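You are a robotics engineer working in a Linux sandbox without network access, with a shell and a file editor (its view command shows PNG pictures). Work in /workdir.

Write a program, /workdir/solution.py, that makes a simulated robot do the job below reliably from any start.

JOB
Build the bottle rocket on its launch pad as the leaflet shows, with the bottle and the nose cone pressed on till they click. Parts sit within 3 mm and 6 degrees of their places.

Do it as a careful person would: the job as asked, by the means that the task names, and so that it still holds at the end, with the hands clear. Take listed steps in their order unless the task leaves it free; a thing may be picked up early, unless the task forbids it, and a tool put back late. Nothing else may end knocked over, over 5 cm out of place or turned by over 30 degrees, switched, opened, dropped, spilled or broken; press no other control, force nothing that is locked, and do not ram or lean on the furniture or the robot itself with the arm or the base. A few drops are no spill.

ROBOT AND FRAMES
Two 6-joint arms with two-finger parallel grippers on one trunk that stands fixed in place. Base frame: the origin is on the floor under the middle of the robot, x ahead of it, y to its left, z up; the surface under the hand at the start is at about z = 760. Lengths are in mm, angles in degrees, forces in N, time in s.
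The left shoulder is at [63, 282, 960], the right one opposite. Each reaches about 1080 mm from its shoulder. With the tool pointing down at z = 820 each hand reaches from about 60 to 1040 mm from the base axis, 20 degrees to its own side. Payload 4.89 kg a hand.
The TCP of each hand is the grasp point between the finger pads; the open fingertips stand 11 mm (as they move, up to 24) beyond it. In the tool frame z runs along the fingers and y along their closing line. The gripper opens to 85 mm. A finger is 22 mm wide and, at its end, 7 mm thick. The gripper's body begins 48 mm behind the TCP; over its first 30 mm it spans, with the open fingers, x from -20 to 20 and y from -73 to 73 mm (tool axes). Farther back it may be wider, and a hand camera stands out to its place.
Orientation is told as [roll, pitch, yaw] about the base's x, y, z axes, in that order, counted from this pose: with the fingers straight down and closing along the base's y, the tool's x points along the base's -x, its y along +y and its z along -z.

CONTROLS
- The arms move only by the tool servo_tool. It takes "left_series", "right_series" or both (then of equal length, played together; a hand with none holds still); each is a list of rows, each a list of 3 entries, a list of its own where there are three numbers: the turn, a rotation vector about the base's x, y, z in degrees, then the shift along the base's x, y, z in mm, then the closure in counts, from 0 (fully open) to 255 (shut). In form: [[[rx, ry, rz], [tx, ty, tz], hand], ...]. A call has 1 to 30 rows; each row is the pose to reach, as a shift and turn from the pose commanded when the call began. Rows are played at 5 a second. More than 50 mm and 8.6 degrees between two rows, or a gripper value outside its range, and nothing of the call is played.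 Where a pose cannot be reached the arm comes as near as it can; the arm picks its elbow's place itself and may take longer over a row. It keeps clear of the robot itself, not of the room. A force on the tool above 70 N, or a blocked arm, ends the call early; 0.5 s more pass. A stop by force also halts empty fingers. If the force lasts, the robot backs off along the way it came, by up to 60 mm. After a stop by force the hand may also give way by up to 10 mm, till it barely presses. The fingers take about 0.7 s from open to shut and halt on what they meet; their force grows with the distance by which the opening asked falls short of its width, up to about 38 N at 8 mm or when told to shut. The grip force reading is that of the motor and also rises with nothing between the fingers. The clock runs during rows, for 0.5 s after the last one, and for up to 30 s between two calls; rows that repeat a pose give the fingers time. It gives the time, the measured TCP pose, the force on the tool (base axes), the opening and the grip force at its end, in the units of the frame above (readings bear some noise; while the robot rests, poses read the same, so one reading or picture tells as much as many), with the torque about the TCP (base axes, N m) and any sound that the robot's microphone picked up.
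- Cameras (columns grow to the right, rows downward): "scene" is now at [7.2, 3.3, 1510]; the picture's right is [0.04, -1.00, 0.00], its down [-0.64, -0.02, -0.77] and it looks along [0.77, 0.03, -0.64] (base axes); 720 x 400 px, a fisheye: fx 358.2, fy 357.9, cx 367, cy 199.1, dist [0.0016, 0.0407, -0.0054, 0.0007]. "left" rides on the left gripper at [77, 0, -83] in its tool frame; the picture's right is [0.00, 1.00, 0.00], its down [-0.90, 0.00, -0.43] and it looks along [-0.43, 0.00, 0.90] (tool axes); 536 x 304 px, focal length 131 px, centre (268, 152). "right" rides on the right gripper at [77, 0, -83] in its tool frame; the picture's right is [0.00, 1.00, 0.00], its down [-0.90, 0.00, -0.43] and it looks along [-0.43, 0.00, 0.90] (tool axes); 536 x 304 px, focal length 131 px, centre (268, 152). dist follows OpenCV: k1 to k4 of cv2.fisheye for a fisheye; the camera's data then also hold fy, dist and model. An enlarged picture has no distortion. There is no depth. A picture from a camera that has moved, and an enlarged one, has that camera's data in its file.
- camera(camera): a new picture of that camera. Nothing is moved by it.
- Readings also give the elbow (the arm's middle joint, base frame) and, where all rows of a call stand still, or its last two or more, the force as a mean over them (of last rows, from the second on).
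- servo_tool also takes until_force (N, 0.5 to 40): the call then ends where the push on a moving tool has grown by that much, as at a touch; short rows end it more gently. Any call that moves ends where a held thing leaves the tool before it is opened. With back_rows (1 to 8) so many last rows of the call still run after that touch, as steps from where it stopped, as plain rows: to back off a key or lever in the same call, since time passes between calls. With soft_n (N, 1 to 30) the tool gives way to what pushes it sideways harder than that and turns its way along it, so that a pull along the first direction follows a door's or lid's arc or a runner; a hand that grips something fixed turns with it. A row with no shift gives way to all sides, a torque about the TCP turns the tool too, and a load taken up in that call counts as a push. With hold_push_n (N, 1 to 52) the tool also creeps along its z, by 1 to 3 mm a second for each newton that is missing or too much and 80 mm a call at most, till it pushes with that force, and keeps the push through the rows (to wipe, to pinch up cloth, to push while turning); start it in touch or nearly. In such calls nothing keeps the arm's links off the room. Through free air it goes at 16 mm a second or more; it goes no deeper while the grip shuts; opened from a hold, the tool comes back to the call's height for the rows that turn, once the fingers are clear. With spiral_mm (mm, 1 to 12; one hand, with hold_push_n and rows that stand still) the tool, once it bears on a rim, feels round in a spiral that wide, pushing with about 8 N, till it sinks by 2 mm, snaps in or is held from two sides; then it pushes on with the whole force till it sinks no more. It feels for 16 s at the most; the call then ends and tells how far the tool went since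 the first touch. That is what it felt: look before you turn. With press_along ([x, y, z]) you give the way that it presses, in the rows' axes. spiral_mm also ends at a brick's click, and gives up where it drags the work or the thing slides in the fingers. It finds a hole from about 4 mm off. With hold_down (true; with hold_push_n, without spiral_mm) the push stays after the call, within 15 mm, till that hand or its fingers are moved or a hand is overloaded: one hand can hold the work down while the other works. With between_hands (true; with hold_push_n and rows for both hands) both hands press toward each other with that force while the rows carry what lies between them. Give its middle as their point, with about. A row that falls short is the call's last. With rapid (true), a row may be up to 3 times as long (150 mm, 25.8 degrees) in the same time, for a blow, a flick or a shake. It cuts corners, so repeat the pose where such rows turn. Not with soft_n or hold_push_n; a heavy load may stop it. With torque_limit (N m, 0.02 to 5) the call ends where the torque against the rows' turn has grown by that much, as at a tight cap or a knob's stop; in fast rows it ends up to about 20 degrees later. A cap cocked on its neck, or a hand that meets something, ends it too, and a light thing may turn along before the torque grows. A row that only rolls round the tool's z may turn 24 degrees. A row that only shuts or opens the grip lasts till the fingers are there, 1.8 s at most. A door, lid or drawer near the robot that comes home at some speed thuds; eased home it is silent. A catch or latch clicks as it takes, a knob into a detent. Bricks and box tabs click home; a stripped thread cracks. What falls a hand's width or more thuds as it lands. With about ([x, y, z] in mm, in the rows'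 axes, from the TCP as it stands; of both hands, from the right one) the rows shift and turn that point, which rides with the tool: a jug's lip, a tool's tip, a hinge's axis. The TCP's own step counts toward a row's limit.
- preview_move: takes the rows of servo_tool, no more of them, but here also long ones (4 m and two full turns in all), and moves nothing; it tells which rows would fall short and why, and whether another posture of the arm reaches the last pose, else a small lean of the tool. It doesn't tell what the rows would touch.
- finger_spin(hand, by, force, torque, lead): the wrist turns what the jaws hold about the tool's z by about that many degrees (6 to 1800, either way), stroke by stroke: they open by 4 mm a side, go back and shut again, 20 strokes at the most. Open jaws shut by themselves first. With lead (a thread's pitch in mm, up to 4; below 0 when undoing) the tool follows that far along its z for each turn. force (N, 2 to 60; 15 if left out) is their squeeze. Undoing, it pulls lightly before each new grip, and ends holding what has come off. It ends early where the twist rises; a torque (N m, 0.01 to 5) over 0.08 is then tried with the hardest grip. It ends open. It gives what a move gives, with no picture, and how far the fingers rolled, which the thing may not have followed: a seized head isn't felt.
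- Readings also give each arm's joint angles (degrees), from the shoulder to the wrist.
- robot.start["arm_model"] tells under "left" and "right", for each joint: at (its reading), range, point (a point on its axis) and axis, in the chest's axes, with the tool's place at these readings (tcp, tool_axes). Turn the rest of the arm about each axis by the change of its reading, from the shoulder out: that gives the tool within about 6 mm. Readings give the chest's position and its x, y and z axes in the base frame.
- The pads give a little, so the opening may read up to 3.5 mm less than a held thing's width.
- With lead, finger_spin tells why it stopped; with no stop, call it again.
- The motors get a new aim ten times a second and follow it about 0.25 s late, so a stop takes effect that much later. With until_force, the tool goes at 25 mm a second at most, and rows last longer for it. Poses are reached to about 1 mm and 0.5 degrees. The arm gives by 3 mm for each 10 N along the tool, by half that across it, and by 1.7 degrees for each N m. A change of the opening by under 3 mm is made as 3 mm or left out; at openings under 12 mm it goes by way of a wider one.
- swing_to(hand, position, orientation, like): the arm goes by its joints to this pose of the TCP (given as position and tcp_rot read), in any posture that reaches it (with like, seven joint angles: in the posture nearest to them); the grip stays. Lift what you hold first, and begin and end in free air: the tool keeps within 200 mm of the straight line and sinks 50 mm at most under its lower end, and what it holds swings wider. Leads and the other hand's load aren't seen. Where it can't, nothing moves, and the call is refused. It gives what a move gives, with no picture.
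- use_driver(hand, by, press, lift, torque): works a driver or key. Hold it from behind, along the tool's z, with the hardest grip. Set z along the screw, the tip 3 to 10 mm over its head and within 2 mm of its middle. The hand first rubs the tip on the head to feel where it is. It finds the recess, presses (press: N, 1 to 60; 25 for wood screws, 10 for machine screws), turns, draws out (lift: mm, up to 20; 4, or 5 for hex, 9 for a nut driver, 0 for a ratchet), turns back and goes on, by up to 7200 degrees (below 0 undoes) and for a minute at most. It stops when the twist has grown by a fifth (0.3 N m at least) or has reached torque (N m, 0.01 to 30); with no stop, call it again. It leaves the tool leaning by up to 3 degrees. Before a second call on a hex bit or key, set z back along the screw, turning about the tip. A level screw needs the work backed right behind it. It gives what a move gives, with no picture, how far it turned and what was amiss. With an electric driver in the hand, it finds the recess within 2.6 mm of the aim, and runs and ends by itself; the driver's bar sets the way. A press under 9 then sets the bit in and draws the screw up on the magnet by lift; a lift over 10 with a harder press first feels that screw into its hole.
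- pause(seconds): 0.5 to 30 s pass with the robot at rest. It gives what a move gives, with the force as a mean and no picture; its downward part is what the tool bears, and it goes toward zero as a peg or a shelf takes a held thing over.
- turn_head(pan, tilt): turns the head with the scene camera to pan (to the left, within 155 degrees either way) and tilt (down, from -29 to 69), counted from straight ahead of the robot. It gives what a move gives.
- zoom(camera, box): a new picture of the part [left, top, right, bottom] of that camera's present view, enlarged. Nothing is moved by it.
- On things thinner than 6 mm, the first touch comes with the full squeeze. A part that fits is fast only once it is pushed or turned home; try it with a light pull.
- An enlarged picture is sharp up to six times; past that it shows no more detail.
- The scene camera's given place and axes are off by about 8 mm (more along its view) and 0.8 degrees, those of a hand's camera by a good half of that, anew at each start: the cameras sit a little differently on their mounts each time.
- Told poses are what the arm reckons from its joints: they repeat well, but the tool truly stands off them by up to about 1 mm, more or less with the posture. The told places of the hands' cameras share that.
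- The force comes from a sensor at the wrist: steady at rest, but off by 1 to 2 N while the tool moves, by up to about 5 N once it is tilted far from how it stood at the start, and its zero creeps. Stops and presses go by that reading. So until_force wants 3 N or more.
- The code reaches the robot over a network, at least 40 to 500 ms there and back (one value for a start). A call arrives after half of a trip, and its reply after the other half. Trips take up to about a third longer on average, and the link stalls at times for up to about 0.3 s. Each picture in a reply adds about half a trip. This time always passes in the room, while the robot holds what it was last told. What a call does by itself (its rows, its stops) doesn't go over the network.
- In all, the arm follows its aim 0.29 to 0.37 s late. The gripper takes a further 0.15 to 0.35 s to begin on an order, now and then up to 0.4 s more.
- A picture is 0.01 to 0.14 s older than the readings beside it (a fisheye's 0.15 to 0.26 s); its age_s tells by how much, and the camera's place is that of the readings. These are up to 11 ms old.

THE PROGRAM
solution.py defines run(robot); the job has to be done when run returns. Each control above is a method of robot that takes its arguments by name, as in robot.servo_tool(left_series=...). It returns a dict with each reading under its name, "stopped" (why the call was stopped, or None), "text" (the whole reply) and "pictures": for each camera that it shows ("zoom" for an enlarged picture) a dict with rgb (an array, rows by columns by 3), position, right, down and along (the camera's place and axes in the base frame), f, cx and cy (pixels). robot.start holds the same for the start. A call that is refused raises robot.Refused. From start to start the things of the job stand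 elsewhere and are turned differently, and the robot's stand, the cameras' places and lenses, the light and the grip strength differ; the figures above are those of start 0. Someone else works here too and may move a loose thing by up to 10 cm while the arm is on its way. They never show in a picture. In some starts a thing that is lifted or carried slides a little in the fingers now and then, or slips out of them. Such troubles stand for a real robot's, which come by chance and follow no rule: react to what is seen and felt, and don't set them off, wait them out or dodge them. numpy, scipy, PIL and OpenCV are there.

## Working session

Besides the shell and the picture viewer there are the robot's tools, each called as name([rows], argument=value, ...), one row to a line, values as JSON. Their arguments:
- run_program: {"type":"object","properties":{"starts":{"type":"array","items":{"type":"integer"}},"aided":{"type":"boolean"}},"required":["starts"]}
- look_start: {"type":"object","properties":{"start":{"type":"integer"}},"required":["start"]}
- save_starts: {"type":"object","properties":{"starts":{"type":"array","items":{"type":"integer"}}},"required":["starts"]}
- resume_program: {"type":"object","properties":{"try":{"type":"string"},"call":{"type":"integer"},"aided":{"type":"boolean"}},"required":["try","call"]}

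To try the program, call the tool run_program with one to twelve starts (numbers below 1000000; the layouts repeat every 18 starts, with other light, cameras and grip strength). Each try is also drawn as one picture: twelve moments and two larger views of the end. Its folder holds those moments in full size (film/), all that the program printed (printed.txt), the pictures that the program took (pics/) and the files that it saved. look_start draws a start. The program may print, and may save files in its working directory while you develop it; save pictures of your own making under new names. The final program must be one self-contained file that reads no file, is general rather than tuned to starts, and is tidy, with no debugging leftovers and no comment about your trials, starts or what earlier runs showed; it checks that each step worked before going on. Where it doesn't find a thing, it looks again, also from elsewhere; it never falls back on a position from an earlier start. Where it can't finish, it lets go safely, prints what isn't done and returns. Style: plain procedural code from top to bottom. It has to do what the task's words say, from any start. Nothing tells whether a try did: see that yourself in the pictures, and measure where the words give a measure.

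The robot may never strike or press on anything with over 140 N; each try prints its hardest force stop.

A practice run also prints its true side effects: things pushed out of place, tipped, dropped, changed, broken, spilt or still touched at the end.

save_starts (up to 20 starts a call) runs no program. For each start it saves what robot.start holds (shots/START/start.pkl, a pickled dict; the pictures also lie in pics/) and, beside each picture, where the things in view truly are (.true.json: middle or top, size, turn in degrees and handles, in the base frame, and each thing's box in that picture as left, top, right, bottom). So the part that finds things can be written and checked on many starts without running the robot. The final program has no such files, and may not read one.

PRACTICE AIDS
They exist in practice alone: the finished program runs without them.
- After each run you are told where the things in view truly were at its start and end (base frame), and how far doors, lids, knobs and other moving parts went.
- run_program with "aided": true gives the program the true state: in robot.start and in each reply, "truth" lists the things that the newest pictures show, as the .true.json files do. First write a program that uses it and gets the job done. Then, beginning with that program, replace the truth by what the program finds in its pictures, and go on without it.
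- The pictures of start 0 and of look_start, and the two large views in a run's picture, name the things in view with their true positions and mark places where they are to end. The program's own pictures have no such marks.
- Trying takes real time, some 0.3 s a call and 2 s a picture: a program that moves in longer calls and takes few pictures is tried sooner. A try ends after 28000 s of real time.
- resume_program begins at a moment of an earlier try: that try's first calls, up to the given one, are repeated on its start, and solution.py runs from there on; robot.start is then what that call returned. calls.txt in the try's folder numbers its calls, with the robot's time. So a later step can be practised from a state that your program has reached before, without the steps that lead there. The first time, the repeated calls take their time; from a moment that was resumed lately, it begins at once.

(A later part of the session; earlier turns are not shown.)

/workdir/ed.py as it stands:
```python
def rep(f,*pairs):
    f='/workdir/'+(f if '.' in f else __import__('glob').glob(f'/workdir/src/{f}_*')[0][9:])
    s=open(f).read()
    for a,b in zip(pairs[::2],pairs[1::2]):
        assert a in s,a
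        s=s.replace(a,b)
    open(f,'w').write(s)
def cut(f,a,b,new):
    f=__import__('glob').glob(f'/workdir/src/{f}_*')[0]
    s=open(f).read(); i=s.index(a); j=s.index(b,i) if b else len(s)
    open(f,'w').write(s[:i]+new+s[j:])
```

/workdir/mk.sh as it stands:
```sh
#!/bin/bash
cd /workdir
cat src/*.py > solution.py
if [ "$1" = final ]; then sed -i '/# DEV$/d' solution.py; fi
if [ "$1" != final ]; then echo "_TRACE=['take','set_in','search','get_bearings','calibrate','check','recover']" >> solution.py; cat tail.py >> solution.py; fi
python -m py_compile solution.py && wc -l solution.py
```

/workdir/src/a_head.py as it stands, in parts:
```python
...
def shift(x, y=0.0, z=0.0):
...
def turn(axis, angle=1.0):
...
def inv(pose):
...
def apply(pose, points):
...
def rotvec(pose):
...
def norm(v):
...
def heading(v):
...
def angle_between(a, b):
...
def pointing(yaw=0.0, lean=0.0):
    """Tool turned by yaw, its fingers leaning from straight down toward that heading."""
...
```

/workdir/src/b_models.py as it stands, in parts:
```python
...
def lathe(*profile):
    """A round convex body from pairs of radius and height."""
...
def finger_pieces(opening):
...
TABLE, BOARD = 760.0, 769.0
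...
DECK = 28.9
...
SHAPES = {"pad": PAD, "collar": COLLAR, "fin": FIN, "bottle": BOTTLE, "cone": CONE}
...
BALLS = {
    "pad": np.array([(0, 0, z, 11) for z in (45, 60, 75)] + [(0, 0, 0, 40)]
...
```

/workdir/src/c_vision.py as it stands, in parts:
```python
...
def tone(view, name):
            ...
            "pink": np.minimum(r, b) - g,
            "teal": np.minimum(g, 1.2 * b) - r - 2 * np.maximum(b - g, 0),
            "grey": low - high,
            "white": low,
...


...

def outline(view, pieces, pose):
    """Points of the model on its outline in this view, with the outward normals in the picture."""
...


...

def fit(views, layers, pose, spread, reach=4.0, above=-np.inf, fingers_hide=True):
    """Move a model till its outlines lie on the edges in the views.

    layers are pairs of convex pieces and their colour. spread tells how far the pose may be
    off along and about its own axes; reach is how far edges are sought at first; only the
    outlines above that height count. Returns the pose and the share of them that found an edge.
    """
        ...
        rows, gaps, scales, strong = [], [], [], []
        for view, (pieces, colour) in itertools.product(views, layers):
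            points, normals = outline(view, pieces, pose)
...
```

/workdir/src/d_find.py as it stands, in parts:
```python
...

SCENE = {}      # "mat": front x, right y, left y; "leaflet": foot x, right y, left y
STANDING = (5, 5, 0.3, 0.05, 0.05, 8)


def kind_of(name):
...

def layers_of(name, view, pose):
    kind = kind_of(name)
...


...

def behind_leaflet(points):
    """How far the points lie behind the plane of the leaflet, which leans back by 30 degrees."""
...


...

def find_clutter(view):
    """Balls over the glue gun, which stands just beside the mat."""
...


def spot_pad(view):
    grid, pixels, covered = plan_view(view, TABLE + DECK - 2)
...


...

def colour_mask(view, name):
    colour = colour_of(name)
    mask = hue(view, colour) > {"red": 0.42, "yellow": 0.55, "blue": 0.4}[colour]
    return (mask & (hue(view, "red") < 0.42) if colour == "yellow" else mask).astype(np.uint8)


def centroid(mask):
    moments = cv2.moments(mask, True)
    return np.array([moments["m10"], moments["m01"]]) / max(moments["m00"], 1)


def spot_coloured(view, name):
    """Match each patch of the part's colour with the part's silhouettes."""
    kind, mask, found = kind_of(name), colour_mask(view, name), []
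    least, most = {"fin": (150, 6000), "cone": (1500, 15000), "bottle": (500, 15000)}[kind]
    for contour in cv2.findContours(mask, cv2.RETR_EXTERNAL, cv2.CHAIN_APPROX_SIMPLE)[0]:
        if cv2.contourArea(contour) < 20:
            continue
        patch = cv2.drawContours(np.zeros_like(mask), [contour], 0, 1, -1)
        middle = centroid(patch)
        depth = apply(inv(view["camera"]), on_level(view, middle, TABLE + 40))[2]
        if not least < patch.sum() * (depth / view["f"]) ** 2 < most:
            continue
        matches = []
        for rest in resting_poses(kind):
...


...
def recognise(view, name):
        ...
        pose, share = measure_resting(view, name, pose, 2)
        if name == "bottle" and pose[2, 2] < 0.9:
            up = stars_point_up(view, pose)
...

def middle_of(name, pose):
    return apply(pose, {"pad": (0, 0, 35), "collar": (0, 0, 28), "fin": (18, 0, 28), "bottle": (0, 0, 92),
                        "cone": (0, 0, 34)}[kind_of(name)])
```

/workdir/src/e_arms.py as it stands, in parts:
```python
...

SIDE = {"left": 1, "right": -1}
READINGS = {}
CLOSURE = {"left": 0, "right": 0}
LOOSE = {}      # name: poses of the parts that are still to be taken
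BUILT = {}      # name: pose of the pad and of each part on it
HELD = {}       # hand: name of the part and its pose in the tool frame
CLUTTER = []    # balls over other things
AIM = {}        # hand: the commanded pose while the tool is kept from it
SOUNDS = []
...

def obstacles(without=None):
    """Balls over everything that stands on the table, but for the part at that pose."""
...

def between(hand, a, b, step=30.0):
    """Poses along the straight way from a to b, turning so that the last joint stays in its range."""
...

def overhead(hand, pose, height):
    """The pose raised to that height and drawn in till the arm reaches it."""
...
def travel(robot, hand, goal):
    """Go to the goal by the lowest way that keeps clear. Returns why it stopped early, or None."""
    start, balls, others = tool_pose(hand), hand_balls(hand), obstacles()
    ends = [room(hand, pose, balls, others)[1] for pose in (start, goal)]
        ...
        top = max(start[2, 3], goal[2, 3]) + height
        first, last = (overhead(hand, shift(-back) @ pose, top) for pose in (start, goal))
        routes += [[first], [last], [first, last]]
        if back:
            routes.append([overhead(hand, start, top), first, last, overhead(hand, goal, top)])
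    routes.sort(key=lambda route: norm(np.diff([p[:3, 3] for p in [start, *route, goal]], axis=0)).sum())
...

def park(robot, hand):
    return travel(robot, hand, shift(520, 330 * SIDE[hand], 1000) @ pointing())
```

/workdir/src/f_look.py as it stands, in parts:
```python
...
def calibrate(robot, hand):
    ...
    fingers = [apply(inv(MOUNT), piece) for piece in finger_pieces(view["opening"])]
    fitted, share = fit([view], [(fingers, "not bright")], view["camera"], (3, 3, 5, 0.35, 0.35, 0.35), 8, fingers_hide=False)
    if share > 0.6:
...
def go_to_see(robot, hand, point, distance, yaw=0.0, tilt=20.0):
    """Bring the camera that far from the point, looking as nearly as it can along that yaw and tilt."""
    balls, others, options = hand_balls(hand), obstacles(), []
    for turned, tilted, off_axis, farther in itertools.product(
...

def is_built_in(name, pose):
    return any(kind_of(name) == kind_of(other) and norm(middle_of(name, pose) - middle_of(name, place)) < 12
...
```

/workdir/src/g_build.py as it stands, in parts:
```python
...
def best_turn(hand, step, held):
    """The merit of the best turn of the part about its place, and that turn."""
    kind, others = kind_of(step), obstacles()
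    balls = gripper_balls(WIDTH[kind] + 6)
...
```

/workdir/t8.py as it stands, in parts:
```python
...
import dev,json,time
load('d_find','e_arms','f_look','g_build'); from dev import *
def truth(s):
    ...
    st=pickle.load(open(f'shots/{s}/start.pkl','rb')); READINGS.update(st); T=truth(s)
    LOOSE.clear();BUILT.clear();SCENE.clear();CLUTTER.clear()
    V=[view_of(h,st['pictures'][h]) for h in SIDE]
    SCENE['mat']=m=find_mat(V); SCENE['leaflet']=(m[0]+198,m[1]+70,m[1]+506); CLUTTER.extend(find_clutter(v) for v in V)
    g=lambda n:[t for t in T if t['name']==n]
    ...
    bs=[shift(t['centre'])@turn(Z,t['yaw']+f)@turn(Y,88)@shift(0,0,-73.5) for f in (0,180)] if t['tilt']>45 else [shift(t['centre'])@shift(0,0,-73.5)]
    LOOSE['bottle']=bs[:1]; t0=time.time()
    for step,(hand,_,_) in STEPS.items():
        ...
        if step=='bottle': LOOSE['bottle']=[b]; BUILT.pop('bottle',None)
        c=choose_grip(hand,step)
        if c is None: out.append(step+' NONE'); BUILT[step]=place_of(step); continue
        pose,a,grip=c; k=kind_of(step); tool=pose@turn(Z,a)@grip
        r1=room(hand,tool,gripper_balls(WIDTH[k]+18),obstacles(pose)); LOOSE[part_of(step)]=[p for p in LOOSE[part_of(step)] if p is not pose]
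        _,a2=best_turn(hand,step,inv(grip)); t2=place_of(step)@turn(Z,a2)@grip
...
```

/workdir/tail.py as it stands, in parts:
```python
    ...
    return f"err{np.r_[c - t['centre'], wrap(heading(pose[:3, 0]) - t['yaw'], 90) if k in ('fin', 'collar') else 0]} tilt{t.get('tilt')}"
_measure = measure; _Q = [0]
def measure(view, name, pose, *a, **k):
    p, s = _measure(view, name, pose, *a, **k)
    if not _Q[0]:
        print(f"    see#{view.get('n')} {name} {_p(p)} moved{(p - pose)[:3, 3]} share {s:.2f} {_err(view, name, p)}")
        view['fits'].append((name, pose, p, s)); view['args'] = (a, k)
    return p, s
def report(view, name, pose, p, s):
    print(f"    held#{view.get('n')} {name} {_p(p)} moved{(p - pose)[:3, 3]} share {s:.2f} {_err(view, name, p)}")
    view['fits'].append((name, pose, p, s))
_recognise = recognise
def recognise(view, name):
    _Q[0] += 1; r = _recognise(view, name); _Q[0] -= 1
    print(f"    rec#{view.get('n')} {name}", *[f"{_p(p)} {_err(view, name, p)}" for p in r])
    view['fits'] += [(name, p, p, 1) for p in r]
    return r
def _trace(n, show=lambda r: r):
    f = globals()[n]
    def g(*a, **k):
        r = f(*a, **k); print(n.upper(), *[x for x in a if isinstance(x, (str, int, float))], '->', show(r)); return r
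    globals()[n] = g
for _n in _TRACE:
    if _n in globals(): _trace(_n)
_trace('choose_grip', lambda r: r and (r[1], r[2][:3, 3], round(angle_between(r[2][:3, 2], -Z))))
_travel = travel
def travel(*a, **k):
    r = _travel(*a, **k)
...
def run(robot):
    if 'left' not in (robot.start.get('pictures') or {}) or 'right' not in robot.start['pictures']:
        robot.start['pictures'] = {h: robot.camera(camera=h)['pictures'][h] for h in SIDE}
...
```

View /workdir/o.png

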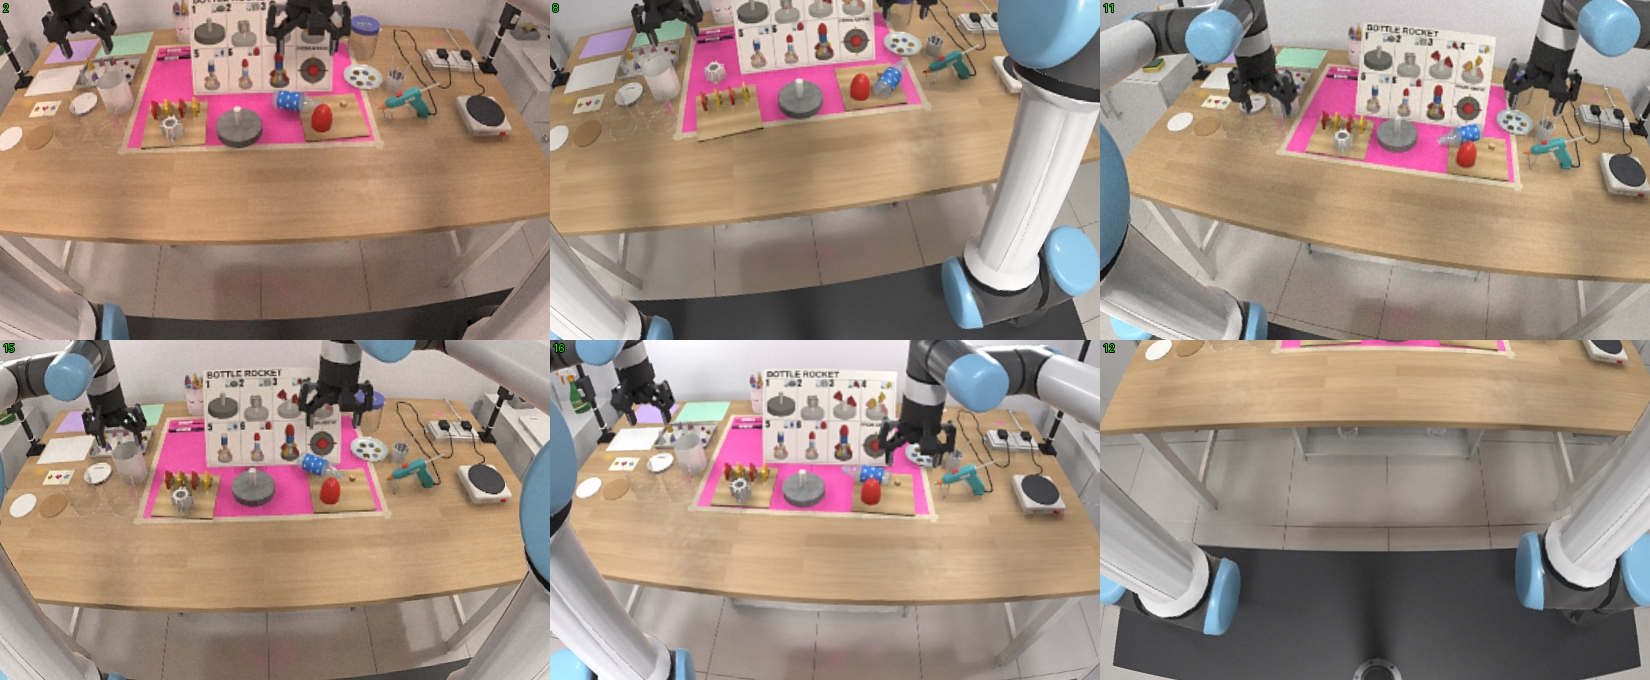

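```bash
cd /workdir && cp -r src src_v1 && python - <<'E'
from ed import *
# ---- vision: layers carry their views
rep('c','def fit(views, layers, pose, spread,','def fit(layers, pose, spread,',
 '''    layers are pairs of convex pieces and their colour. spread tells how far the pose may be
    off along and about its own axes; reach is how far edges are sought at first; only the
    outlines above that height count. Returns the pose and the share of them that found an edge.''',
 '''    Each layer is a view, convex pieces and their colour. spread tells how far the pose may be
    off along and about its own axes; reach is how far edges are sought at first; only the
    outlines above that height count. Returns the pose and the share of them that found an edge.''',
 'for view, (pieces, colour) in itertools.product(views, layers):','for view, pieces, colour in layers:',
 '''            "teal": np.minimum(g, 1.2 * b) - r - 2 * np.maximum(b - g, 0),
''','',
 '''def outline(view''','''def area_of(view, pieces, pose, margin):
    """The silhouette, grown by that many mm."""
    depth = max(apply(inv(view["camera"]) @ pose, np.vstack(pieces).mean(0))[2], 60)
    size = 2 * int(np.ceil(margin * view["f"] / depth)) + 1
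    return cv2.dilate(silhouette(view, pieces, pose), np.ones((size, size)))


def outline(view''')
rep('d','''SCENE = {}      # "mat": front x, right y, left y; "leaflet": foot x, right y, left y
''','''SCENE = {}      # "mat": front x, right y, left y; "leaflet": foot x, right y, left y
LOOSE = {}      # name: poses of the parts that are still to be taken
BUILT = {}      # step: pose of the pad and of each part on it
''','''def layers_of(name''','''def middle_of(name, pose):
    return apply(pose, {"pad": (0, 0, 35), "collar": (0, 0, 28), "fin": (18, 0, 28), "bottle": (0, 0, 92),
                        "cone": (0, 0, 34)}[kind_of(name)])


def is_upright(pose):
    return angle_between(pose[:3, 2], Z) < 6


def known_parts():
    return [(name, pose) for name in LOOSE for pose in LOOSE[name]] + list(BUILT.items())


def layers_of(name''')
cut('d','def measure(view','def behind_leaflet','''def measure(views, name, pose, spread, reach=4.0, about=np.eye(4), above=-np.inf, narrowed=1.0):
    """Fit the part from a pose near the true one. Returns its pose and the share of its edges seen.

    The spread counts in the part's frame moved by about; along that frame's y it may be narrowed.
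    """
    layers = [(view, [apply(inv(about), piece) * (1, narrowed, 1) for piece in pieces], colour)
              for view in views for pieces, colour in layers_of(name, view, pose)]
    fitted, share = fit(layers, pose @ about, spread, reach, above)
    fitted = fitted @ inv(about)
    if name in ("pad", "bottle", "cone"):
        fitted = fitted @ turn(Z, -heading((inv(pose) @ fitted)[:3, 0]))
    return fitted, share


def measure_resting(view, name, pose, reach=4.0):
    """Fit a part that stands or lies loose. A holder may hide a fin's foot."""
    if is_upright(pose):
        return measure([view], name, pose, STANDING, reach, above=pose[2, 3] + 13 if "fin" in name else -np.inf)
    spread = (4, 4, 4, 6, 6, 6) if name == "bottle" else (4, 4, 0.7, 1, 1, 6)
    return measure([view], name, pose, spread, reach, inv(pose) @ shift(middle_of(name, pose)))


''')
cut('d','def find_clutter','def spot_pad','')
cut('d','def colour_mask','def centroid','''def colour_mask(view, name):
    colour = colour_of(name)
    if colour == "white":
        mask = (hue(view, "grey") > -0.2) & (tone(view, "white") > 0.4)
    else:
        mask = hue(view, colour) > {"red": 0.42, "yellow": 0.55, "blue": 0.4}[colour]
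    return (mask & (hue(view, "red") < 0.42) if colour == "yellow" else mask).astype(np.uint8)


def patches_in(view, name, mask):
    """The outlines of those patches of the mask whose size suits the part."""
    least, most = {"collar": (1200, 7000), "fin": (120, 6000), "cone": (1500, 15000), "bottle": (500, 15000)}[kind_of(name)]
    found = []
    for contour in cv2.findContours(mask, cv2.RETR_EXTERNAL, cv2.CHAIN_APPROX_NONE)[0]:
        area = cv2.contourArea(contour)
        depth = apply(inv(view["camera"]), on_level(view, contour[:, 0].mean(0), TABLE + 30))[2]
        if area > 15 and least < area * (depth / view["f"]) ** 2 < most:
            found.append(contour[:, 0])
    return found


''')
cut('d','    kind, mask, found = kind_of(name)','        matches = []','''    kind, mask, found = kind_of(name), colour_mask(view, name), []
    for contour in patches_in(view, name, mask):
        patch = cv2.drawContours(np.zeros_like(mask), [contour], 0, 1, -1)
        middle = centroid(patch)
''')
rep('d','''        if name == "bottle" and pose[2, 2] < 0.9:''','''        if name == "bottle" and not is_upright(pose):''')
s=open('src/d_find.py').read(); i=s.rindex('def middle_of'); s=s[:i]+'''def stray_patches(view, name):
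    """Patches of the part's colour that neither a known part nor the leaflet accounts for."""
    mask = colour_mask(view, name)
    for other, pose in known_parts():
        if colour_of(other) == colour_of(name) or (other, name) == ("pad", "collar"):
            mask &= 1 - area_of(view, SHAPES[kind_of(other)], pose, 2.5)
    return [patch for patch in patches_in(view, name, mask)
            if in_work_area(view, on_level(view, patch.mean(0), TABLE + 10))]


def match_hulls(views, patches, name):
    """Rough poses, turned any way, at which the part's hull is most like its patch in each view."""
    sights = [(view["camera"][:3, 3], on_level(view, patch.mean(0), TABLE)) for view, patch in zip(views, patches)]
    across = [np.eye(3) - np.outer(b - a, b - a) / norm(b - a) ** 2 for a, b in sights]
    centre = np.linalg.solve(sum(across), sum(m @ a for m, (a, _) in zip(across, sights)))
    middle = middle_of(name, np.eye(4))
    corners = np.vstack(SHAPES[kind_of(name)])[::5 if name == "cone" else 1] - middle
    turns = Rotation.random(5000, 0).as_matrix()
    points = centre + corners @ turns.transpose(0, 2, 1)
    ways = lathe((1, 0))[::2, :2]
    gaps = np.hstack([(patch @ ways.T).max(0) - (project(view, points) @ ways.T).max(1)
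                      for view, patch in zip(views, patches)])
    rows = np.vstack([ways @ (project(view, centre + np.eye(3)) - project(view, centre)).T for view in views])
    offsets = gaps @ np.linalg.pinv(rows).T
    poses = []
    for k in np.argsort(abs(gaps - offsets @ rows.T).mean(1))[:24]:
        poses.append(shift(centre + offsets[k] - turns[k] @ middle))
        poses[-1][:3, :3] = turns[k]
    return poses


def recognise_fallen(views, patches, name):
    """The exact pose of a part that may lie any way, from two close views; or None."""
    best, best_share, about = None, 0.6, shift(middle_of(name, np.eye(4)))
    for pose in match_hulls(views, patches, name):
        for reach in (6, 2):
            pose, share = measure(views, name, pose, (5, 5, 5, 15, 15, 15), reach, about)
        if share > best_share and apply(pose, np.vstack(SHAPES[kind_of(name)]))[:, 2].min() > TABLE - 5:
            best, best_share = pose, share
    if best is not None and is_upright(best):
        best = shift(middle_of(name, best)) @ turn(Z, heading(best[:3, 0])) @ inv(about)
    return best


'''
open('src/d_find.py','w').write(s)

rep('e','''SIDE = {"left": 1, "right": -1}
''','''SIDE = {"left": 1, "right": -1}
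OTHER = {"left": "right", "right": "left"}
''','''LOOSE = {}      # name: poses of the parts that are still to be taken
BUILT = {}      # name: pose of the pad and of each part on it
''','','''CLUTTER = []    # balls over other things
''','','balls, others = tool_pose(hand), hand_balls(hand), obstacles()','balls, others = tool_pose(hand), hand_balls(hand), obstacles(hand)')
cut('e','def obstacles','def between','''def obstacles(hand, without=None):
    """Balls over the other hand and over all parts but the one at that pose."""
    other = OTHER[hand]
    arm = np.vstack([balls_at(tool_pose(other), hand_balls(other)), arm_at(other, tool_pose(other))[2]])
    return np.vstack([arm + (0, 0, 0, 15)] + [balls_at(pose, BALLS[kind_of(name)])
                                              for name, pose in known_parts() if pose is not without])


def hand_balls(hand):
    """Balls over the gripper and its load, with room for that to slide down."""
    balls = [gripper_balls(opening_of(hand))]
    if hand in HELD:
        name, held = HELD[hand]
        balls += [balls_at(held @ shift(0, 0, -slid), BALLS[kind_of(name)]) for slid in (0, 15, 30)]
    return np.vstack(balls)


def distance_to(*outside):
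    """The distance from a block, given how far points lie outside each of its faces."""
    outside = np.stack(outside, -1)
    return norm(np.maximum(outside, 0)) + np.minimum(outside.max(-1), 0)


def room(hand, pose, balls, others):
    """The reach that is left over at a tool pose, and the least gap between the arm and the room.

    The table beside the mat is taken up by other things, some of them clear, and is kept off.
    """
    spare, _, wrist = arm_at(hand, pose)
    balls = np.vstack([balls_at(pose, balls), wrist])
    x, y, z, radii = balls.T
    gaps = [z - np.where(radii > 15, BOARD, TABLE), (cdist(balls[:, :3], others[:, :3]) - others[:, 3]).min(1)]
    if SCENE.get("mat"):
        front, right, left = SCENE["mat"]
        gaps.append(distance_to(front - 15 - x, np.minimum(y - right, left - y) + 22, z - TABLE - 110))
    if SCENE.get("leaflet"):
        _, right, left = SCENE["leaflet"]
        gaps.append(distance_to(-behind_leaflet(balls[:, :3]), right - y, y - left, z - TABLE - 270))
    return spare, (np.min(gaps, 0) - radii).min()


''')
cut('e','def park','','''def park(robot, hand):
    home = shift(520, 330 * SIDE[hand], 1000) @ pointing()
    if norm(home[:3, 3] - tool_pose(hand)[:3, 3]) > 5:
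        travel(robot, hand, home)


''')
rep('f','fit([view], [(fingers, "not bright")], view["camera"], (3, 3, 5, 0.35, 0.35, 0.35), 8, fingers_hide=False)',
 'fit([(view, fingers, "not bright")], view["camera"], (3, 3, 5, 0.35, 0.35, 0.35), 8,\n                        fingers_hide=False)','hand_balls(hand), obstacles(), []','hand_balls(hand), obstacles(hand), []')
cut('f','def is_built_in','','''def is_known(name, pose):
    return any(kind_of(name) == kind_of(other) and norm(middle_of(name, pose) - middle_of(name, place)) < 22
               for other, place in known_parts())


def missing(name):
    """How many parts of that name are not accounted for."""
    return (2 if "fin" in name else 1) - sum(other.startswith(name) for other, _ in known_parts())


def scan(robot, hand, wide, names):
    """Enlarge what looks like these parts in the wide view, and note where they are."""
    close_views = []
    for name in names:
        for rough in spot(wide, name):
            if not missing(name) or is_known(name, rough):
                continue
            middle = middle_of(name, rough)
            view = next((v for point, v in close_views if norm(point - middle) < 45), None)
            if view is None:
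                view = look(robot, hand, middle, 150 if "fin" in name else 170)
                close_views.append((middle, view))
            for pose in recognise(view, name):
                if missing(name) and not is_known(name, pose):
                    LOOSE.setdefault(name, []).append(pose)


def examine(robot, hand, name, point, yaw):
    """The pose of the part near that point, seen from two sides; or None."""
    views, patches = [], []
    for turned in (-45, 45):
        go_to_see(robot, hand, point, 210, yaw + turned, 22)
        view = look(robot, hand, point, 130)
        near = [patch for patch in stray_patches(view, name)
                if norm(on_level(view, patch.mean(0), point[2]) - point) < 45]
        if not near:
            return None
        views.append(view)
        patches.append(max(near, key=cv2.contourArea))
    if norm(views[0]["camera"][:3, 3] - views[1]["camera"][:3, 3]) < 40:
        return None
    return recognise_fallen(views, patches, name)


def search(robot, hand, name):
    """Look for the missing parts of that name, from one place after another."""
    side = SIDE[hand]
    for seeker, across, yaw in ((hand, 0.18, 0), (OTHER[hand], -0.18, 0), (hand, 0.0, -30), (hand, 0.36, 30),
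                                (OTHER[hand], 0.0, 30)):
        if not missing(name):
            break
        park(robot, OTHER[seeker])
        set_opening(robot, seeker, 85)
        wide = survey(robot, seeker, 0.5 + across * side, yaw * side)
        if name in ("collar", "bottle"):
            scan(robot, seeker, wide, [name])
        for patch in stray_patches(wide, name) if name != "bottle" else []:
            if missing(name):
                pose = examine(robot, seeker, name, on_level(wide, patch.mean(0), TABLE + 20), yaw * side / 2)
                if pose is not None and not is_known(name, pose):
                    LOOSE.setdefault(name, []).append(pose)


def find_pad(robot, hand):
    """Find the launch pad; what is built on it has gone with it."""
    for across, yaw in ((0.5, 0), (0.5, -30 * SIDE[hand]), (0.5 + 0.2 * SIDE[hand], 20 * SIDE[hand])):
        wide = survey(robot, hand, across, yaw)
        for rough in spot(wide, "pad"):
            for pose in recognise(look(robot, hand, middle_of("pad", rough), 170), "pad")[:1]:
                moved = shift(*(pose - BUILT.setdefault("pad", pose))[:2, 3])
                BUILT.update({name: moved @ place for name, place in BUILT.items()})
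                return True
    return False


def get_bearings(robot):
    """Calibrate the hand cameras, then find the mat, the leaflet and the parts."""
    views = []
    for hand in SIDE:
        park(robot, hand)
        set_opening(robot, hand, 85)
        if not (calibrate(robot, hand) or calibrate(robot, hand)):
            print(f"The {hand} camera could not be calibrated.")
        views.append(look(robot, hand, apply(tool_pose(hand), (0, 0, 100)), 1000))
    SCENE["mat"] = find_mat(views)
    if SCENE["mat"] is None:
        return False
    views = {hand: survey(robot, hand, 0.5 + 0.24 * SIDE[hand]) for hand in ("right", "left")}
    SCENE["leaflet"] = find_leaflet(views.values())
    if SCENE["leaflet"] is None:
        return False
    scan(robot, "left", views["left"], ["pad", "collar", "red fin", "yellow fin"])
    scan(robot, "right", views["right"], ["bottle", "cone"])
    park(robot, "right")
    if "pad" in LOOSE:
        BUILT["pad"] = LOOSE.pop("pad")[0]
    return "pad" in BUILT or find_pad(robot, "left")


''')
E
git --version 2>/dev/null; rm src/g_build.py
cat > src/g_plan.py <<'E'
# ---------------------------------------------------------------- choosing grips

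# Each step: the hand, what the part goes on, and its place on that.
STEPS = {
    "collar": ("left", "pad", shift(0, 0, DECK)),
    "red fin on the left": ("left", "collar", turn(Z, 90) @ shift(24, 0, 3)),
    "red fin on the right": ("left", "collar", turn(Z, -90) @ shift(24, 0, 3)),
    "yellow fin in front": ("left", "collar", turn(Z, 180) @ shift(24, 0, 3)),
    "yellow fin at the back": ("left", "collar", shift(24, 0, 3)),
    "bottle": ("right", "collar", shift(0, 0, 29.5)),
    "cone": ("right", "bottle", shift(0, 0, 124.5)),
}
TURNS = {"collar": range(0, 360, 90), "fin": [0], "bottle": range(0, 360, 10), "cone": range(0, 360, 15)}
WIDTH = {"collar": 58.7, "fin": 4.7, "bottle": 52.8, "cone": 57.1}
DEPTH = {"collar": 56.1, "fin": 40.5, "bottle": 26.5, "cone": 22.5}         # how far a part slides on
JUST_CLEAR = {"collar": 36.0, "fin": 48.0, "bottle": 50.0, "cone": 70.0}    # the open hand's way back off it
FAILED_GRIPS = []


def part_of(step):
    return " ".join(step.split()[:2])


def place_of(step):
    _, base, place = STEPS[step]
    return (shift(BUILT["pad"][:3, 3]) if base == "pad" else BUILT[base]) @ place


def building_grips(kind):
    """Grips with which a part can be set in: a cost, the tool's pose in the part's frame, the width."""
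    if kind == "collar":
        grips = [(lean / 6, shift(0, 0, 36) @ pointing(0, lean)) for lean in (0, 12, 24, 34)]
    elif kind == "fin":
        grips = [(abs(lean) / 6, shift(x, 0, 48) @ pointing(0, lean))
                 for x, lean in ((21, 0), (21, 6), (21, 12), (21, 24), (21, 34), (24, -6), (26, -12))]
    elif kind == "cone":
        grips = [(abs(lean - 25) / 6, shift(0, 0, z) @ pointing(0, lean))
                 for z, lean in ((31, 12), (28, 25), (26, 37), (24, 48), (23, 60))]
    else:
        grips = [(abs(lean - 62) / 5 + abs(z - 102) / 8, shift(0, 0, z) @ pointing(0, lean) @ shift(0, 0, -9))
                 for lean in (50, 60, 70, 78, 88) for z in (74, 88, 102, 116, 128) if lean > 50 or z > 104]
    return [(cost, grip, WIDTH[kind]) for cost, grip in grips]


def tip_at(point, tool, opening, way):
    """The tool, turned as it is, with the part of its fingers that is farthest that way at the point."""
    corners = apply(tool, np.vstack(finger_pieces(opening)[::2]))
    ahead = corners @ way
    return shift(point - corners[ahead > ahead.max() - 0.3].mean(0)) @ tool


def handling_grips(kind):
    """Grips with which a part that lies badly can be lifted and put down better."""
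    if kind == "fin":
        grips = [(0, shift(24, 0, 32) @ pointing(yaw, lean) @ shift(0, 0, -16), WIDTH[kind])
                 for yaw in (0, 180) for lean in range(-165, 181, 15)]
        for side, flip in itertools.product((1, -1), (0, 180)):
            for lean in (35, 45, 55, 65, 90):
                tool = pointing(90 * side, lean) @ turn(Z, flip)
                height = 12 if lean == 90 else 7 + 12.4 * np.sin(np.radians(lean))
                grips.append((abs(lean - 55) / 10, tip_at((23.75, 2 * side, height), tool, 52.3, side * Y), 52.3))
            tool = pointing(90 * side, 90) @ turn(Z, flip + 90)
            grips.append((8, tip_at((17, 2 * side, 32), tool, 60, side * Y), 60.0))
        return grips
    height, yaw, width = {"collar": (24, 45, 52.6), "bottle": (92, 0, 52.8), "cone": (22, 0, 57.1)}[kind]
    return building_grips(kind) + [
        (0, shift(0, 0, height) @ pointing(yaw, lean) @ turn(Z, flip) @ shift(0, 0, -9), width)
        for lean in (35, 50, 65, 90, 120) for flip in (0, 180)]


def merit(hand, poses, balls, others):
    """How well the arm fits at all these tool poses; minus infinity if it does not."""
    spare, gap = np.min([room(hand, pose, balls, others) for pose in poses], axis=0)
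    if spare < 3 or gap < -5:
        return -np.inf
    return min(spare, 35) / 2 + min(gap, 4) * 4 + min(gap, 12) - abs(arm_at(hand, poses[0])[1]) / 35


def best_of(options):
    """The option with the highest merit, which is its first entry; None if none is possible."""
    return max((option for option in options if option[0] > -np.inf), key=lambda option: option[0], default=None)


def best_pick(hand, name, pose, grip, width):
    """The merit of the best turn of the grip about a loose part, and the grip so turned."""
    kind, balls, others, options = kind_of(name), gripper_balls(width + 18), obstacles(hand, pose), []
    for angle in TURNS[kind]:
        tool = pose @ turn(Z, angle) @ grip
        if tool[2, 2] < -0.15:
            way = [tool, tool @ shift(0, 0, -30), tool @ shift(0, 0, -JUST_CLEAR[kind] - 25), raised(tool, 60)]
            failures = sum(norm((tool - bad)[:3, 3]) < 15 and norm(rotvec(inv(bad) @ tool)) < 25 for bad in FAILED_GRIPS)
            options.append((merit(hand, way, balls, others) - 20 * abs(tool[2, 1]) - 25 * failures, turn(Z, angle) @ grip))
    return best_of(options)


def best_turn(hand, step, held):
    """The merit of the best turn of the held part about its place, and that turn."""
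    kind = kind_of(step)
    balls, others = gripper_balls(WIDTH[kind] + 6), obstacles(hand)
    tools = [(place_of(step) @ turn(Z, angle) @ inv(held), angle) for angle in TURNS[kind]]
    return best_of((merit(hand, [tool, raised(tool, DEPTH[kind] + 30)], balls, others), angle) for tool, angle in tools)


def best_rest(hand, name, pose, held, width):
    """The merit of the best way to put a held part on the bare table before the mat, and its pose there.

    Upright is best; else it stays turned as at that pose, with its top toward the robot.
    """
    kind, balls, others, options = kind_of(name), gripper_balls(width + 18), obstacles(hand), []
    spots = [np.array([SCENE["mat"][0] - back, y * SIDE[hand], TABLE]) for back in (80, 150) for y in (110, 230)]
    spot = max(spots, key=lambda p: min((norm(others[:, :3] - p) - others[:, 3]).min(), 110))
    attitudes = [(40, 180, turn(Z, -heading(pose[:3, 2])) @ pose)] + [(0, 0, np.eye(4))] * (kind != "bottle")
    for (cost, best_yaw, attitude), yaw in itertools.product(attitudes, range(-180, 180, 30)):
        rest = turn(Z, best_yaw + yaw) @ attitude
        lowest = apply(rest, np.vstack(SHAPES[kind]))[:, 2].min()
        rest = shift(spot - (*middle_of(name, rest)[:2], lowest)) @ rest
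        tool = rest @ inv(held)
        if tool[2, 2] < -0.3:
            ease = merit(hand, [tool, raised(tool, 60), tool @ shift(0, 0, -70)], balls, others)
            options.append((ease - cost - abs(yaw) / 6, rest))
    return best_of(options)


def plan_step(hand, step):
    """The loose part to take for this step, the grip on it and its width; or None."""
    name, options = part_of(step), []
    for cost, grip, width in building_grips(kind_of(step)):
        at_place = best_turn(hand, step, inv(grip))
        for pose in LOOSE[name] if at_place else []:
            pick = best_pick(hand, name, pose, grip, width)
            if pick:
                options.append((pick[0] + at_place[0] - cost, (pose, pick[1], width)))
    return (best_of(options) or (0, None))[1]


def plan_putting_right(hand, name, pose):
    """A grip, and its width, with which a part that lies badly can be put down better; or None."""
    options = []
    for cost, grip, width in handling_grips(kind_of(name)):
        pick = best_pick(hand, name, pose, grip, width)
        rest = pick and best_rest(hand, name, pose, inv(pick[1]), width)
        if rest:
            options.append((pick[0] + rest[0] - cost, (pick[1], width)))
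    return (best_of(options) or (0, None))[1]


E
cat > src/h_handle.py <<'E'
# ---------------------------------------------------------------- taking and putting down

SQUEEZE = {"collar": 0.0, "fin": 0.0, "bottle": 45.5, "cone": 50.0}    # the opening asked; the bottle is frail
BOTTLE_LIGHTLY = 49.5       # loose enough for it to come off a peg without the board


def forget(name, pose):
    LOOSE[name] = [other for other in LOOSE[name] if other is not pose]


def still_holds(hand):
    """Whether the part is between the fingers; if it is gone, it counts as missing."""
    if hand in HELD and opening_of(hand) < SQUEEZE[kind_of(HELD[hand][0])] + 2:
        del HELD[hand]
    return hand in HELD


def let_go(robot, hand):
    """Open the fingers and draw them straight back."""
    HELD.pop(hand, None)
    set_opening(robot, hand, opening_of(hand) + 18)
    move(robot, hand, within_reach(hand, tool_pose(hand) @ shift(0, 0, -70)), 10)


def see_again(robot, hand, name, pose):
    """The part's pose from a close picture, or None if it is no longer there."""
    pose, share = measure_resting(look(robot, hand, middle_of(name, pose), 120), name, pose)
    return pose if share > 0.55 else None


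def take(robot, hand, name, pose, grip, width):
    """Take up the loose part at that pose. If that fails, the part counts as missing."""
    kind = kind_of(name)
    clear = grip @ shift(0, 0, -JUST_CLEAR[kind])
    set_opening(robot, hand, width + 18)
    stopped = travel(robot, hand, pose @ clear @ shift(0, 0, -35))
    FAILED_GRIPS.append(pose @ grip)
    forget(name, pose)
    if stopped or move(robot, hand, pose @ clear, 10, until_force=6):
        return False
    pose = see_again(robot, hand, name, pose)
    if pose is not None:
        move(robot, hand, pose @ clear @ shift(0, 0, 2))
        move(robot, hand, pose @ grip, 5, until_force=5)
        pose = see_again(robot, hand, name, pose)
    if pose is None or norm((pose @ grip - tool_pose(hand))[:3, 3]) > 6:
        move(robot, hand, within_reach(hand, tool_pose(hand) @ shift(0, 0, -60)), 10)
        return False
    move(robot, hand, pose @ grip, 2, until_force=5)
    set_opening(robot, hand, BOTTLE_LIGHTLY if kind == "bottle" else SQUEEZE[kind])
    if abs(opening_of(hand) - width) > 4:
        set_opening(robot, hand, width + 18)
        move(robot, hand, within_reach(hand, tool_pose(hand) @ shift(0, 0, -60)), 10)
        return False
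    FAILED_GRIPS.pop()
    HELD[hand] = (name, inv(grip))
    move(robot, hand, raised(tool_pose(hand), 25), 2 if kind == "bottle" else 5)
    set_opening(robot, hand, SQUEEZE[kind])
    move(robot, hand, raised(tool_pose(hand), 35), 12)
    return still_holds(hand)


def measure_held(robot, hand, side_views=()):
    """Note how the part sits in the fingers now; it may have slid in them."""
    name, held = HELD[hand]
    view = look(robot, hand, middle_of(name, tool_pose(hand) @ held), 115)
    narrowed = min(1, (view["opening"] + 0.8) / WIDTH["bottle"]) if name == "bottle" else 1
    options = []
    for slid in range(-6, 37, 6):
        pose = raised(view["tool"] @ held, -slid)
        for reach in (5, 2):
            pose, share = measure([view, *side_views], name, pose, (3, 0.5, 4, 0.7, 5, 0.7), reach,
                                  inv(pose) @ view["tool"], narrowed=narrowed)
        options.append((share - norm((pose - view["tool"] @ held)[:3, 3]) / 300, pose))
    share, pose = best_of(options)
    report(view, side_views, name, view["tool"] @ held, pose, share)  # DEV
    if share > 0.35:
        HELD[hand] = (name, inv(view["tool"]) @ pose)
    return share > 0.35


def put_down(robot, hand):
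    """Put the held part on the bare table, upright if it can be."""
    name, held = HELD[hand]
    choice = best_rest(hand, name, tool_pose(hand) @ held, held, opening_of(hand))
    if choice is None:
        return
    rest = choice[1]
    if travel(robot, hand, raised(rest @ inv(held), 50)) or not still_holds(hand):
        return
    measure_held(robot, hand)
    tool = rest @ inv(HELD[hand][1])
    move(robot, hand, raised(tool, 8), 5, until_force=4)
    move(robot, hand, raised(tool, -6), 0.8, until_force=3)
    if still_holds(hand):
        let_go(robot, hand)
        LOOSE.setdefault(name, []).append(rest)


def fetch(robot, step):
    """Take up the step's part with a grip that lets it be set in. One that lies badly is put right first."""
    hand, name = STEPS[step][0], part_of(step)
    search(robot, hand, name)
    if not LOOSE.get(name):
        return
    park(robot, OTHER[hand])
    fallen = [pose for pose in LOOSE[name] if "fin" in name and not is_upright(pose)]
    choice = None if fallen else plan_step(hand, step)
    if choice:
        take(robot, hand, name, *choice)
        return
    pose = (fallen or LOOSE[name])[0]
    for helper in (hand, OTHER[hand]):
        park(robot, OTHER[helper])
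        choice = plan_putting_right(helper, name, pose)
        if choice:
            if take(robot, helper, name, pose, *choice):
                put_down(robot, helper)
            return
    forget(name, pose)


E
cat > src/i_build.py <<'E'
# ---------------------------------------------------------------- setting a part in its place

PUSH = {"collar": 8.0, "fin": 12.0, "bottle": 6.0, "cone": 8.0}


def measure_base(robot, hand, base):
    """Note where the part stands that the next one goes on; the rest of the rocket goes with it."""
    view = look(robot, hand, middle_of(base, BUILT[base]), {"pad": 150, "collar": 80, "bottle": 120}[base])
    if hand in HELD:
        name, held = HELD[hand]
        view["covered"] = area_of(view, SHAPES[kind_of(name)], view["tool"] @ held, 1)
    pose, share = measure([view], base, BUILT[base], (3, 3, 0.7, 0.3, 0.3, 6), 5)
    pose, share = measure([view], base, pose, (2, 2, 0.3, 0.2, 0.2, 3), 2)
    if share > 0.45:
        old = BUILT[base]
        moved = shift(*pose[:2, 3]) @ turn(Z, heading(pose[:3, 0]) - heading(old[:3, 0])) @ shift(*-old[:2, 3])
        BUILT.update({name: moved @ place for name, place in BUILT.items()})
        BUILT[base] = pose
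    return share > 0.45


def side_view(robot, step):
    """A picture of the step's place by the idle hand, brought into line with the working hand's."""
    hand, base, _ = STEPS[step]
    name = part_of(step)
    part = tool_pose(hand) @ HELD[hand][1] if hand in HELD else place_of(step)
    ends = middle_of(base, BUILT[base]), middle_of(name, part)
    view = look(robot, OTHER[hand], np.mean(ends, 0), norm(ends[1] - ends[0]) + 80)
    fingers = area_of(view, finger_pieces(opening_of(hand)), tool_pose(hand), 1.5)
    view["covered"] = fingers | area_of(view, SHAPES[kind_of(name)], part, 1)
    seen, share = measure([view], base, BUILT[base], (2, 2, 2, 0.1, 0.1, 0.1), 4)
    if share > 0.35:
        view["camera"] = shift((BUILT[base] - seen)[:3, 3]) @ view["camera"]
    view["covered"] = fingers
    return view


def line_up(robot, step, angle):
    """Bring the held part just over its place. Returns whether it is there."""
    hand, base, _ = STEPS[step]
    for attempt in range(4):
        if not (still_holds(hand) and measure_base(robot, hand, base)
                and measure_held(robot, hand, [side_view(robot, step)])):
            return False
        goal = raised(place_of(step) @ turn(Z, angle), DEPTH[kind_of(step)] + 6)
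        error = norm((tool_pose(hand) @ HELD[hand][1] - goal)[:3, 3] * (1, 1, 0.2))
        if error < 0.7:
            break
        move(robot, hand, goal @ inv(HELD[hand][1]), 5, until_force=5)
    return error < 2.5


def height_over(step):
    """How far the held part still is above its place."""
    hand = STEPS[step][0]
    return (tool_pose(hand) @ HELD[hand][1] - place_of(step))[2, 3]


def slide_on(robot, step, angle):
    """Lower the lined-up part till it sits, feeling for the way in if it catches. Returns whether it sits."""
    hand, kind = STEPS[step][0], kind_of(step)
    move(robot, hand, raised(place_of(step) @ turn(Z, angle) @ inv(HELD[hand][1]), 3), 1.2, until_force=5)
    if still_holds(hand) and height_over(step) > 7:
        measure_held(robot, hand, [side_view(robot, step)])
    if still_holds(hand) and height_over(step) > 7:
        call(robot, "servo_tool", **{hand + "_series": [[[0, 0, 0], [0, 0, 0], CLOSURE[hand]]] * 3},
             hold_push_n=8, spiral_mm=4, press_along=[0, 0, -1])
    if not still_holds(hand) or height_over(step) > DEPTH[kind] - 10:
        return False
    move(robot, hand, raised(tool_pose(hand), -height_over(step) - 16), 1, until_force=PUSH[kind])
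    return still_holds(hand)


def set_in(robot, step):
    """Carry the held part to its place and let it go there. Returns whether it was let go."""
    hand, base, _ = STEPS[step]
    kind = kind_of(step)
    angle = (best_turn(hand, step, HELD[hand][1]) or (0, 0))[1]
    tool = place_of(step) @ turn(Z, angle) @ inv(HELD[hand][1])
    if travel(robot, hand, within_reach(hand, raised(tool, DEPTH[kind] + 40))) or not still_holds(hand):
        return False
    if not measure_base(robot, hand, base):
        park(robot, hand)
        find_pad(robot, OTHER[hand])
        park(robot, OTHER[hand])
        return False
    set_opening(robot, OTHER[hand], 85)
    top = BUILT[base][:3, 3] + (0, 0, np.vstack(SHAPES[base])[:, 2].max())
    go_to_see(robot, OTHER[hand], top + (0, 0, 20), 260, 45 * SIDE[hand], 58)
    if line_up(robot, step, angle) and slide_on(robot, step, angle):
        BUILT[step] = place_of(step)
        let_go(robot, hand)
        return True
    move(robot, hand, within_reach(hand, raised(tool_pose(hand), 35)), 5)
    return False


def press_down(robot, step, forces):
    """Press on the part's top with the shut fingers, with one force after another till it clicks."""
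    hand, kind = STEPS[step][0], kind_of(step)
    corners = apply(BUILT[step], np.vstack(SHAPES[kind]))
    top = corners[corners[:, 2] > corners[:, 2].max() - 2].mean(0)
    balls, others, options = gripper_balls(0), obstacles(hand), []
    for yaw, lean in itertools.product(range(-40, 61, 20), (0, 10, 20, 30)):
        tool = tip_at(top, pointing(-SIDE[hand] * yaw, lean), 0, -Z)
        ease = merit(hand, [raised(tool, 14), raised(tool, 40)], balls, others)
        options.append((ease - lean / 5 - abs(yaw - 20) / 40, tool))
    choice = best_of(options)
    set_opening(robot, hand, 0)
    if choice is None or travel(robot, hand, raised(choice[1], 30)):
        return
    tool = choice[1]
    if move(robot, hand, raised(tool, -10), 2, until_force=4):
        for force in forces:
            if "snap" not in SOUNDS:
                move(robot, hand, raised(tool_pose(hand), -force), force / 28, until_force=force)
    move(robot, hand, raised(tool, 30), 10)


def sits_right(robot, step):
    """Whether both hands' cameras show the part at its place."""
    hand, base, _ = STEPS[step]
    name = part_of(step)
    set_opening(robot, hand, 85) if kind_of(step) in ("bottle", "cone") else None
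    measure_base(robot, hand, base)
    place = place_of(step)
    views = [look(robot, hand, middle_of(name, place), 120), side_view(robot, step)]
    pose, share = measure(views, name, place, (2, 2, 3, 2, 2, 2), 4, shift(middle_of(name, np.eye(4))))
    print("SITS", step, middle_of(name, pose) - middle_of(name, place), rotvec(inv(place) @ pose), share)  # DEV
    return share > 0.4 and norm(middle_of(name, pose) - middle_of(name, place)) < 4 and norm(rotvec(inv(place) @ pose)) < 6


def carry_out(robot, step):
    """Do one step of the leaflet and check it. Returns whether it is done."""
    hand = STEPS[step][0]
    for _ in range(10):
        if not still_holds(hand):
            fetch(robot, step)
        SOUNDS.clear()
        if not (still_holds(hand) and set_in(robot, step)):
            continue
        if step in ("bottle", "cone") and "snap" not in SOUNDS:
            press_down(robot, step, (21, 28, 35))
        if sits_right(robot, step):
            return True
        return True
    return False


def run(robot):
    READINGS.update(robot.start)
    if not get_bearings(robot):
        print("Nothing is built: the mat, the leaflet or the launch pad was not found.")
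        return
    for step in STEPS:
        if not carry_out(robot, step):
            print("Not done:", step)
            break
    for hand in SIDE:
        park(robot, hand)
E
python - <<'E'
from ed import *
cut('e','def overhead','def travel','''def within_reach(hand, pose):
    """The pose, drawn in toward the shoulder till the arm reaches it."""
    inward = np.array([60 - pose[0, 3], 420 * SIDE[hand] - pose[1, 3], 0])
    poses = [shift(inward / norm(inward) * distance) @ pose for distance in range(0, 200, 5)]
    return next((p for p in poses if arm_at(hand, p)[0] > 4), pose)


''')
rep('e','''        first, last = (overhead(hand, shift(-back) @ pose, top) for pose in (start, goal))
''','''        over_start, first, last, over_goal = (
            within_reach(hand, shift(-distance, 0, top - pose[2, 3]) @ pose)
            for pose, distance in ((start, 0), (start, back), (goal, back), (goal, 0)))
''','[overhead(hand, start, top), first, last, overhead(hand, goal, top)]','[over_start, first, last, over_goal]')
s=open('tail.py').read()
i=s.index('_measure = measure'); j=s.index('_recognise = recognise')
s=s[:i]+'''_measure = measure; _Q = [0]
def measure(views, name, pose, *a, **k):
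    p, s = _measure(views, name, pose, *a, **k)
    if not _Q[0]:
        print(f"    see#{views[0].get('n')} {name} {_p(p)} moved{(p - pose)[:3, 3]} share {s:.2f} {_err(views[0], name, p)}")
        for view in views: view['fits'].append((name, pose, p, s))
    return p, s
def report(view, sides, name, pose, p, s):
    print(f"    held#{view.get('n')} {name} {_p(p)} moved{(p - pose)[:3, 3]} share {s:.2f} {_err(view, name, p)}")
    for v in [view, *sides]: v['fits'].append((name, pose, p, s))
_measure_held = measure_held
def measure_held(*a):
    _Q[0] += 1; r = _measure_held(*a); _Q[0] -= 1; return r
_recognise_fallen = recognise_fallen
def recognise_fallen(views, patches, name):
    _Q[0] += 1; p = _recognise_fallen(views, patches, name)
    if p is not None:
        s = measure(views, name, p, [.01] * 6, 1)[1]
        print(f"    fallen#{views[0].get('n')} {name} {_p(p)} ny{p[2,1]:.2f} share {s:.2f} {_err(views[1], name, p)}")
        for v in views: v['fits'].append((name, p, p, s))
    else: print('    fallen: none')
    _Q[0] -= 1; return p
'''+s[j:]
s=s.replace("_trace('choose_grip', lambda r: r and (r[1], r[2][:3, 3], round(angle_between(r[2][:3, 2], -Z))))",
"_trace('plan_step', lambda r: r and (r[1][:3, 3], round(angle_between(r[1][:3, 2], -Z))))\n_trace('plan_putting_right', lambda r: r and (r[0][:3, 3], r[0][:3, 2], r[1]))")
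s=s.replace("    if 'left' not in (robot","    if 'left' not in (robot")
open('tail.py','w').write(s)
E
sed -i "s/'check','recover'/'line_up','slide_on','sits_right','put_down','find_pad','press_down'/" mk.sh
sed -i "s/load('d_find','e_arms','f_look','g_build')/load('d_find','e_arms','f_look','g_plan')/; s/;CLUTTER.clear()//; s/; CLUTTER.extend(find_clutter(v) for v in V)//; s/c=choose_grip/c=plan_step/; s/pose,a,grip=c; k=kind_of(step); tool=pose@turn(Z,a)@grip/pose,grip,w=c; k=kind_of(step); tool=pose@grip/; s/obstacles(pose)/obstacles(hand,pose)/; s/obstacles()/obstacles(hand)/; s/^    LOOSE\['bottle'\]=bs\[:1\]; t0/    READINGS.update(left_position=[520,330,1000],right_position=[520,-330,1000],left_tcp_rot=[0,0,0],right_tcp_rot=[0,0,0]); LOOSE['bottle']=bs[:1]; t0/" t8.py
./mk.sh && python t8.py | cut -c1-200 | sed 's/ | fin.*| fin L[0-9]* [0-9/-]* [0-9/-]*//'; python t8.py | grep -c NONE
```

```text
1451 solution.py
0 col L12 117/16 65/17 | bot L78z90 58/23 120/27 | bot L88z128 29/10 120/21 | con L25 120/20 38/4 1.1
1 col L12 120/29 76/17 | bot L78z76 58/20 120/13 | bot L70z91 114/12 120/41 | con L25 120/20 58/4 1.1
2 col L0 120/30 120/18 | bot L60z132 105/15 120/81 | bot L70z105 88/27 120/56 | con L25 120/20 120/4 1.1
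3 col L12 120/16 72/17 | bot L70z77 115/16 120/28 | bot L78z104 72/20 120/41 | con L25 120/20 120/4 1.1
4 col L0 120/30 80/18 | bot L60z106 119/32 120/55 | con L25 120/20 118/4 0.8
5 col L0 120/30 115/18 | bot L60z106 120/39 120/56 | con L25 120/20 94/4 0.8
6 col L12 119/17 56/17 | bot L70z105 76/23 120/55 | bot L78z104 117/19 120/41 | con L25 120/20 55/4 1.1
7 col L0 120/16 54/18 | bot L78z104 119/15 119/41 | bot L70z91 92/13 119/41 | con L25 120/20 52/4 1.0
8 col L0 120/21 120/18 | bot L70z91 115/13 120/41 | bot L78z90 118/16 120/27 | con L25 120/20 120/4 1.1
9 col L0 120/30 67/18 | bot L78z76 101/10 119/13 | bot L78z76 57/15 119/13 | con L25 120/20 96/4 1.1
10 col L0 120/30 55/18 | bot L70z91 114/13 120/41 | bot L78z90 119/17 120/27 | con L25 120/20 120/4 1.1
11 col L0 120/30 113/18 | bot L70z91 74/17 120/43 | bot L78z76 58/26 120/13 | con L25 120/20 76/4 1.1
12 col L12 120/29 32/17 | bot L88z102 20/23 52/-5 | bot L60z92 31/12 119/41 | con L25 120/20 108/4 1.0
13 col L0 120/30 79/18 | bot L78z76 74/20 120/13 | bot L70z105 118/15 120/55 | con L25 120/20 120/4 1.1
14 col L0 120/17 50/18 | bot L78z76 118/10 120/13 | bot L78z90 61/26 120/27 | con L25 120/20 120/4 1.0
15 col L0 120/30 120/18 | bot L70z105 92/12 119/55 | bot L70z91 115/17 119/41 | con L25 120/20 120/4 1.0
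16 col L0 120/30 120/18 | bot L70z91 118/13 120/43 | bot L78z104 64/20 120/41 | con L25 120/20 105/4 1.0
17 col L12 120/29 70/17 | bot L78z104 70/24 120/41 | bot L78z90 117/15 120/27 | con L25 120/20 64/4 1.0
0
```

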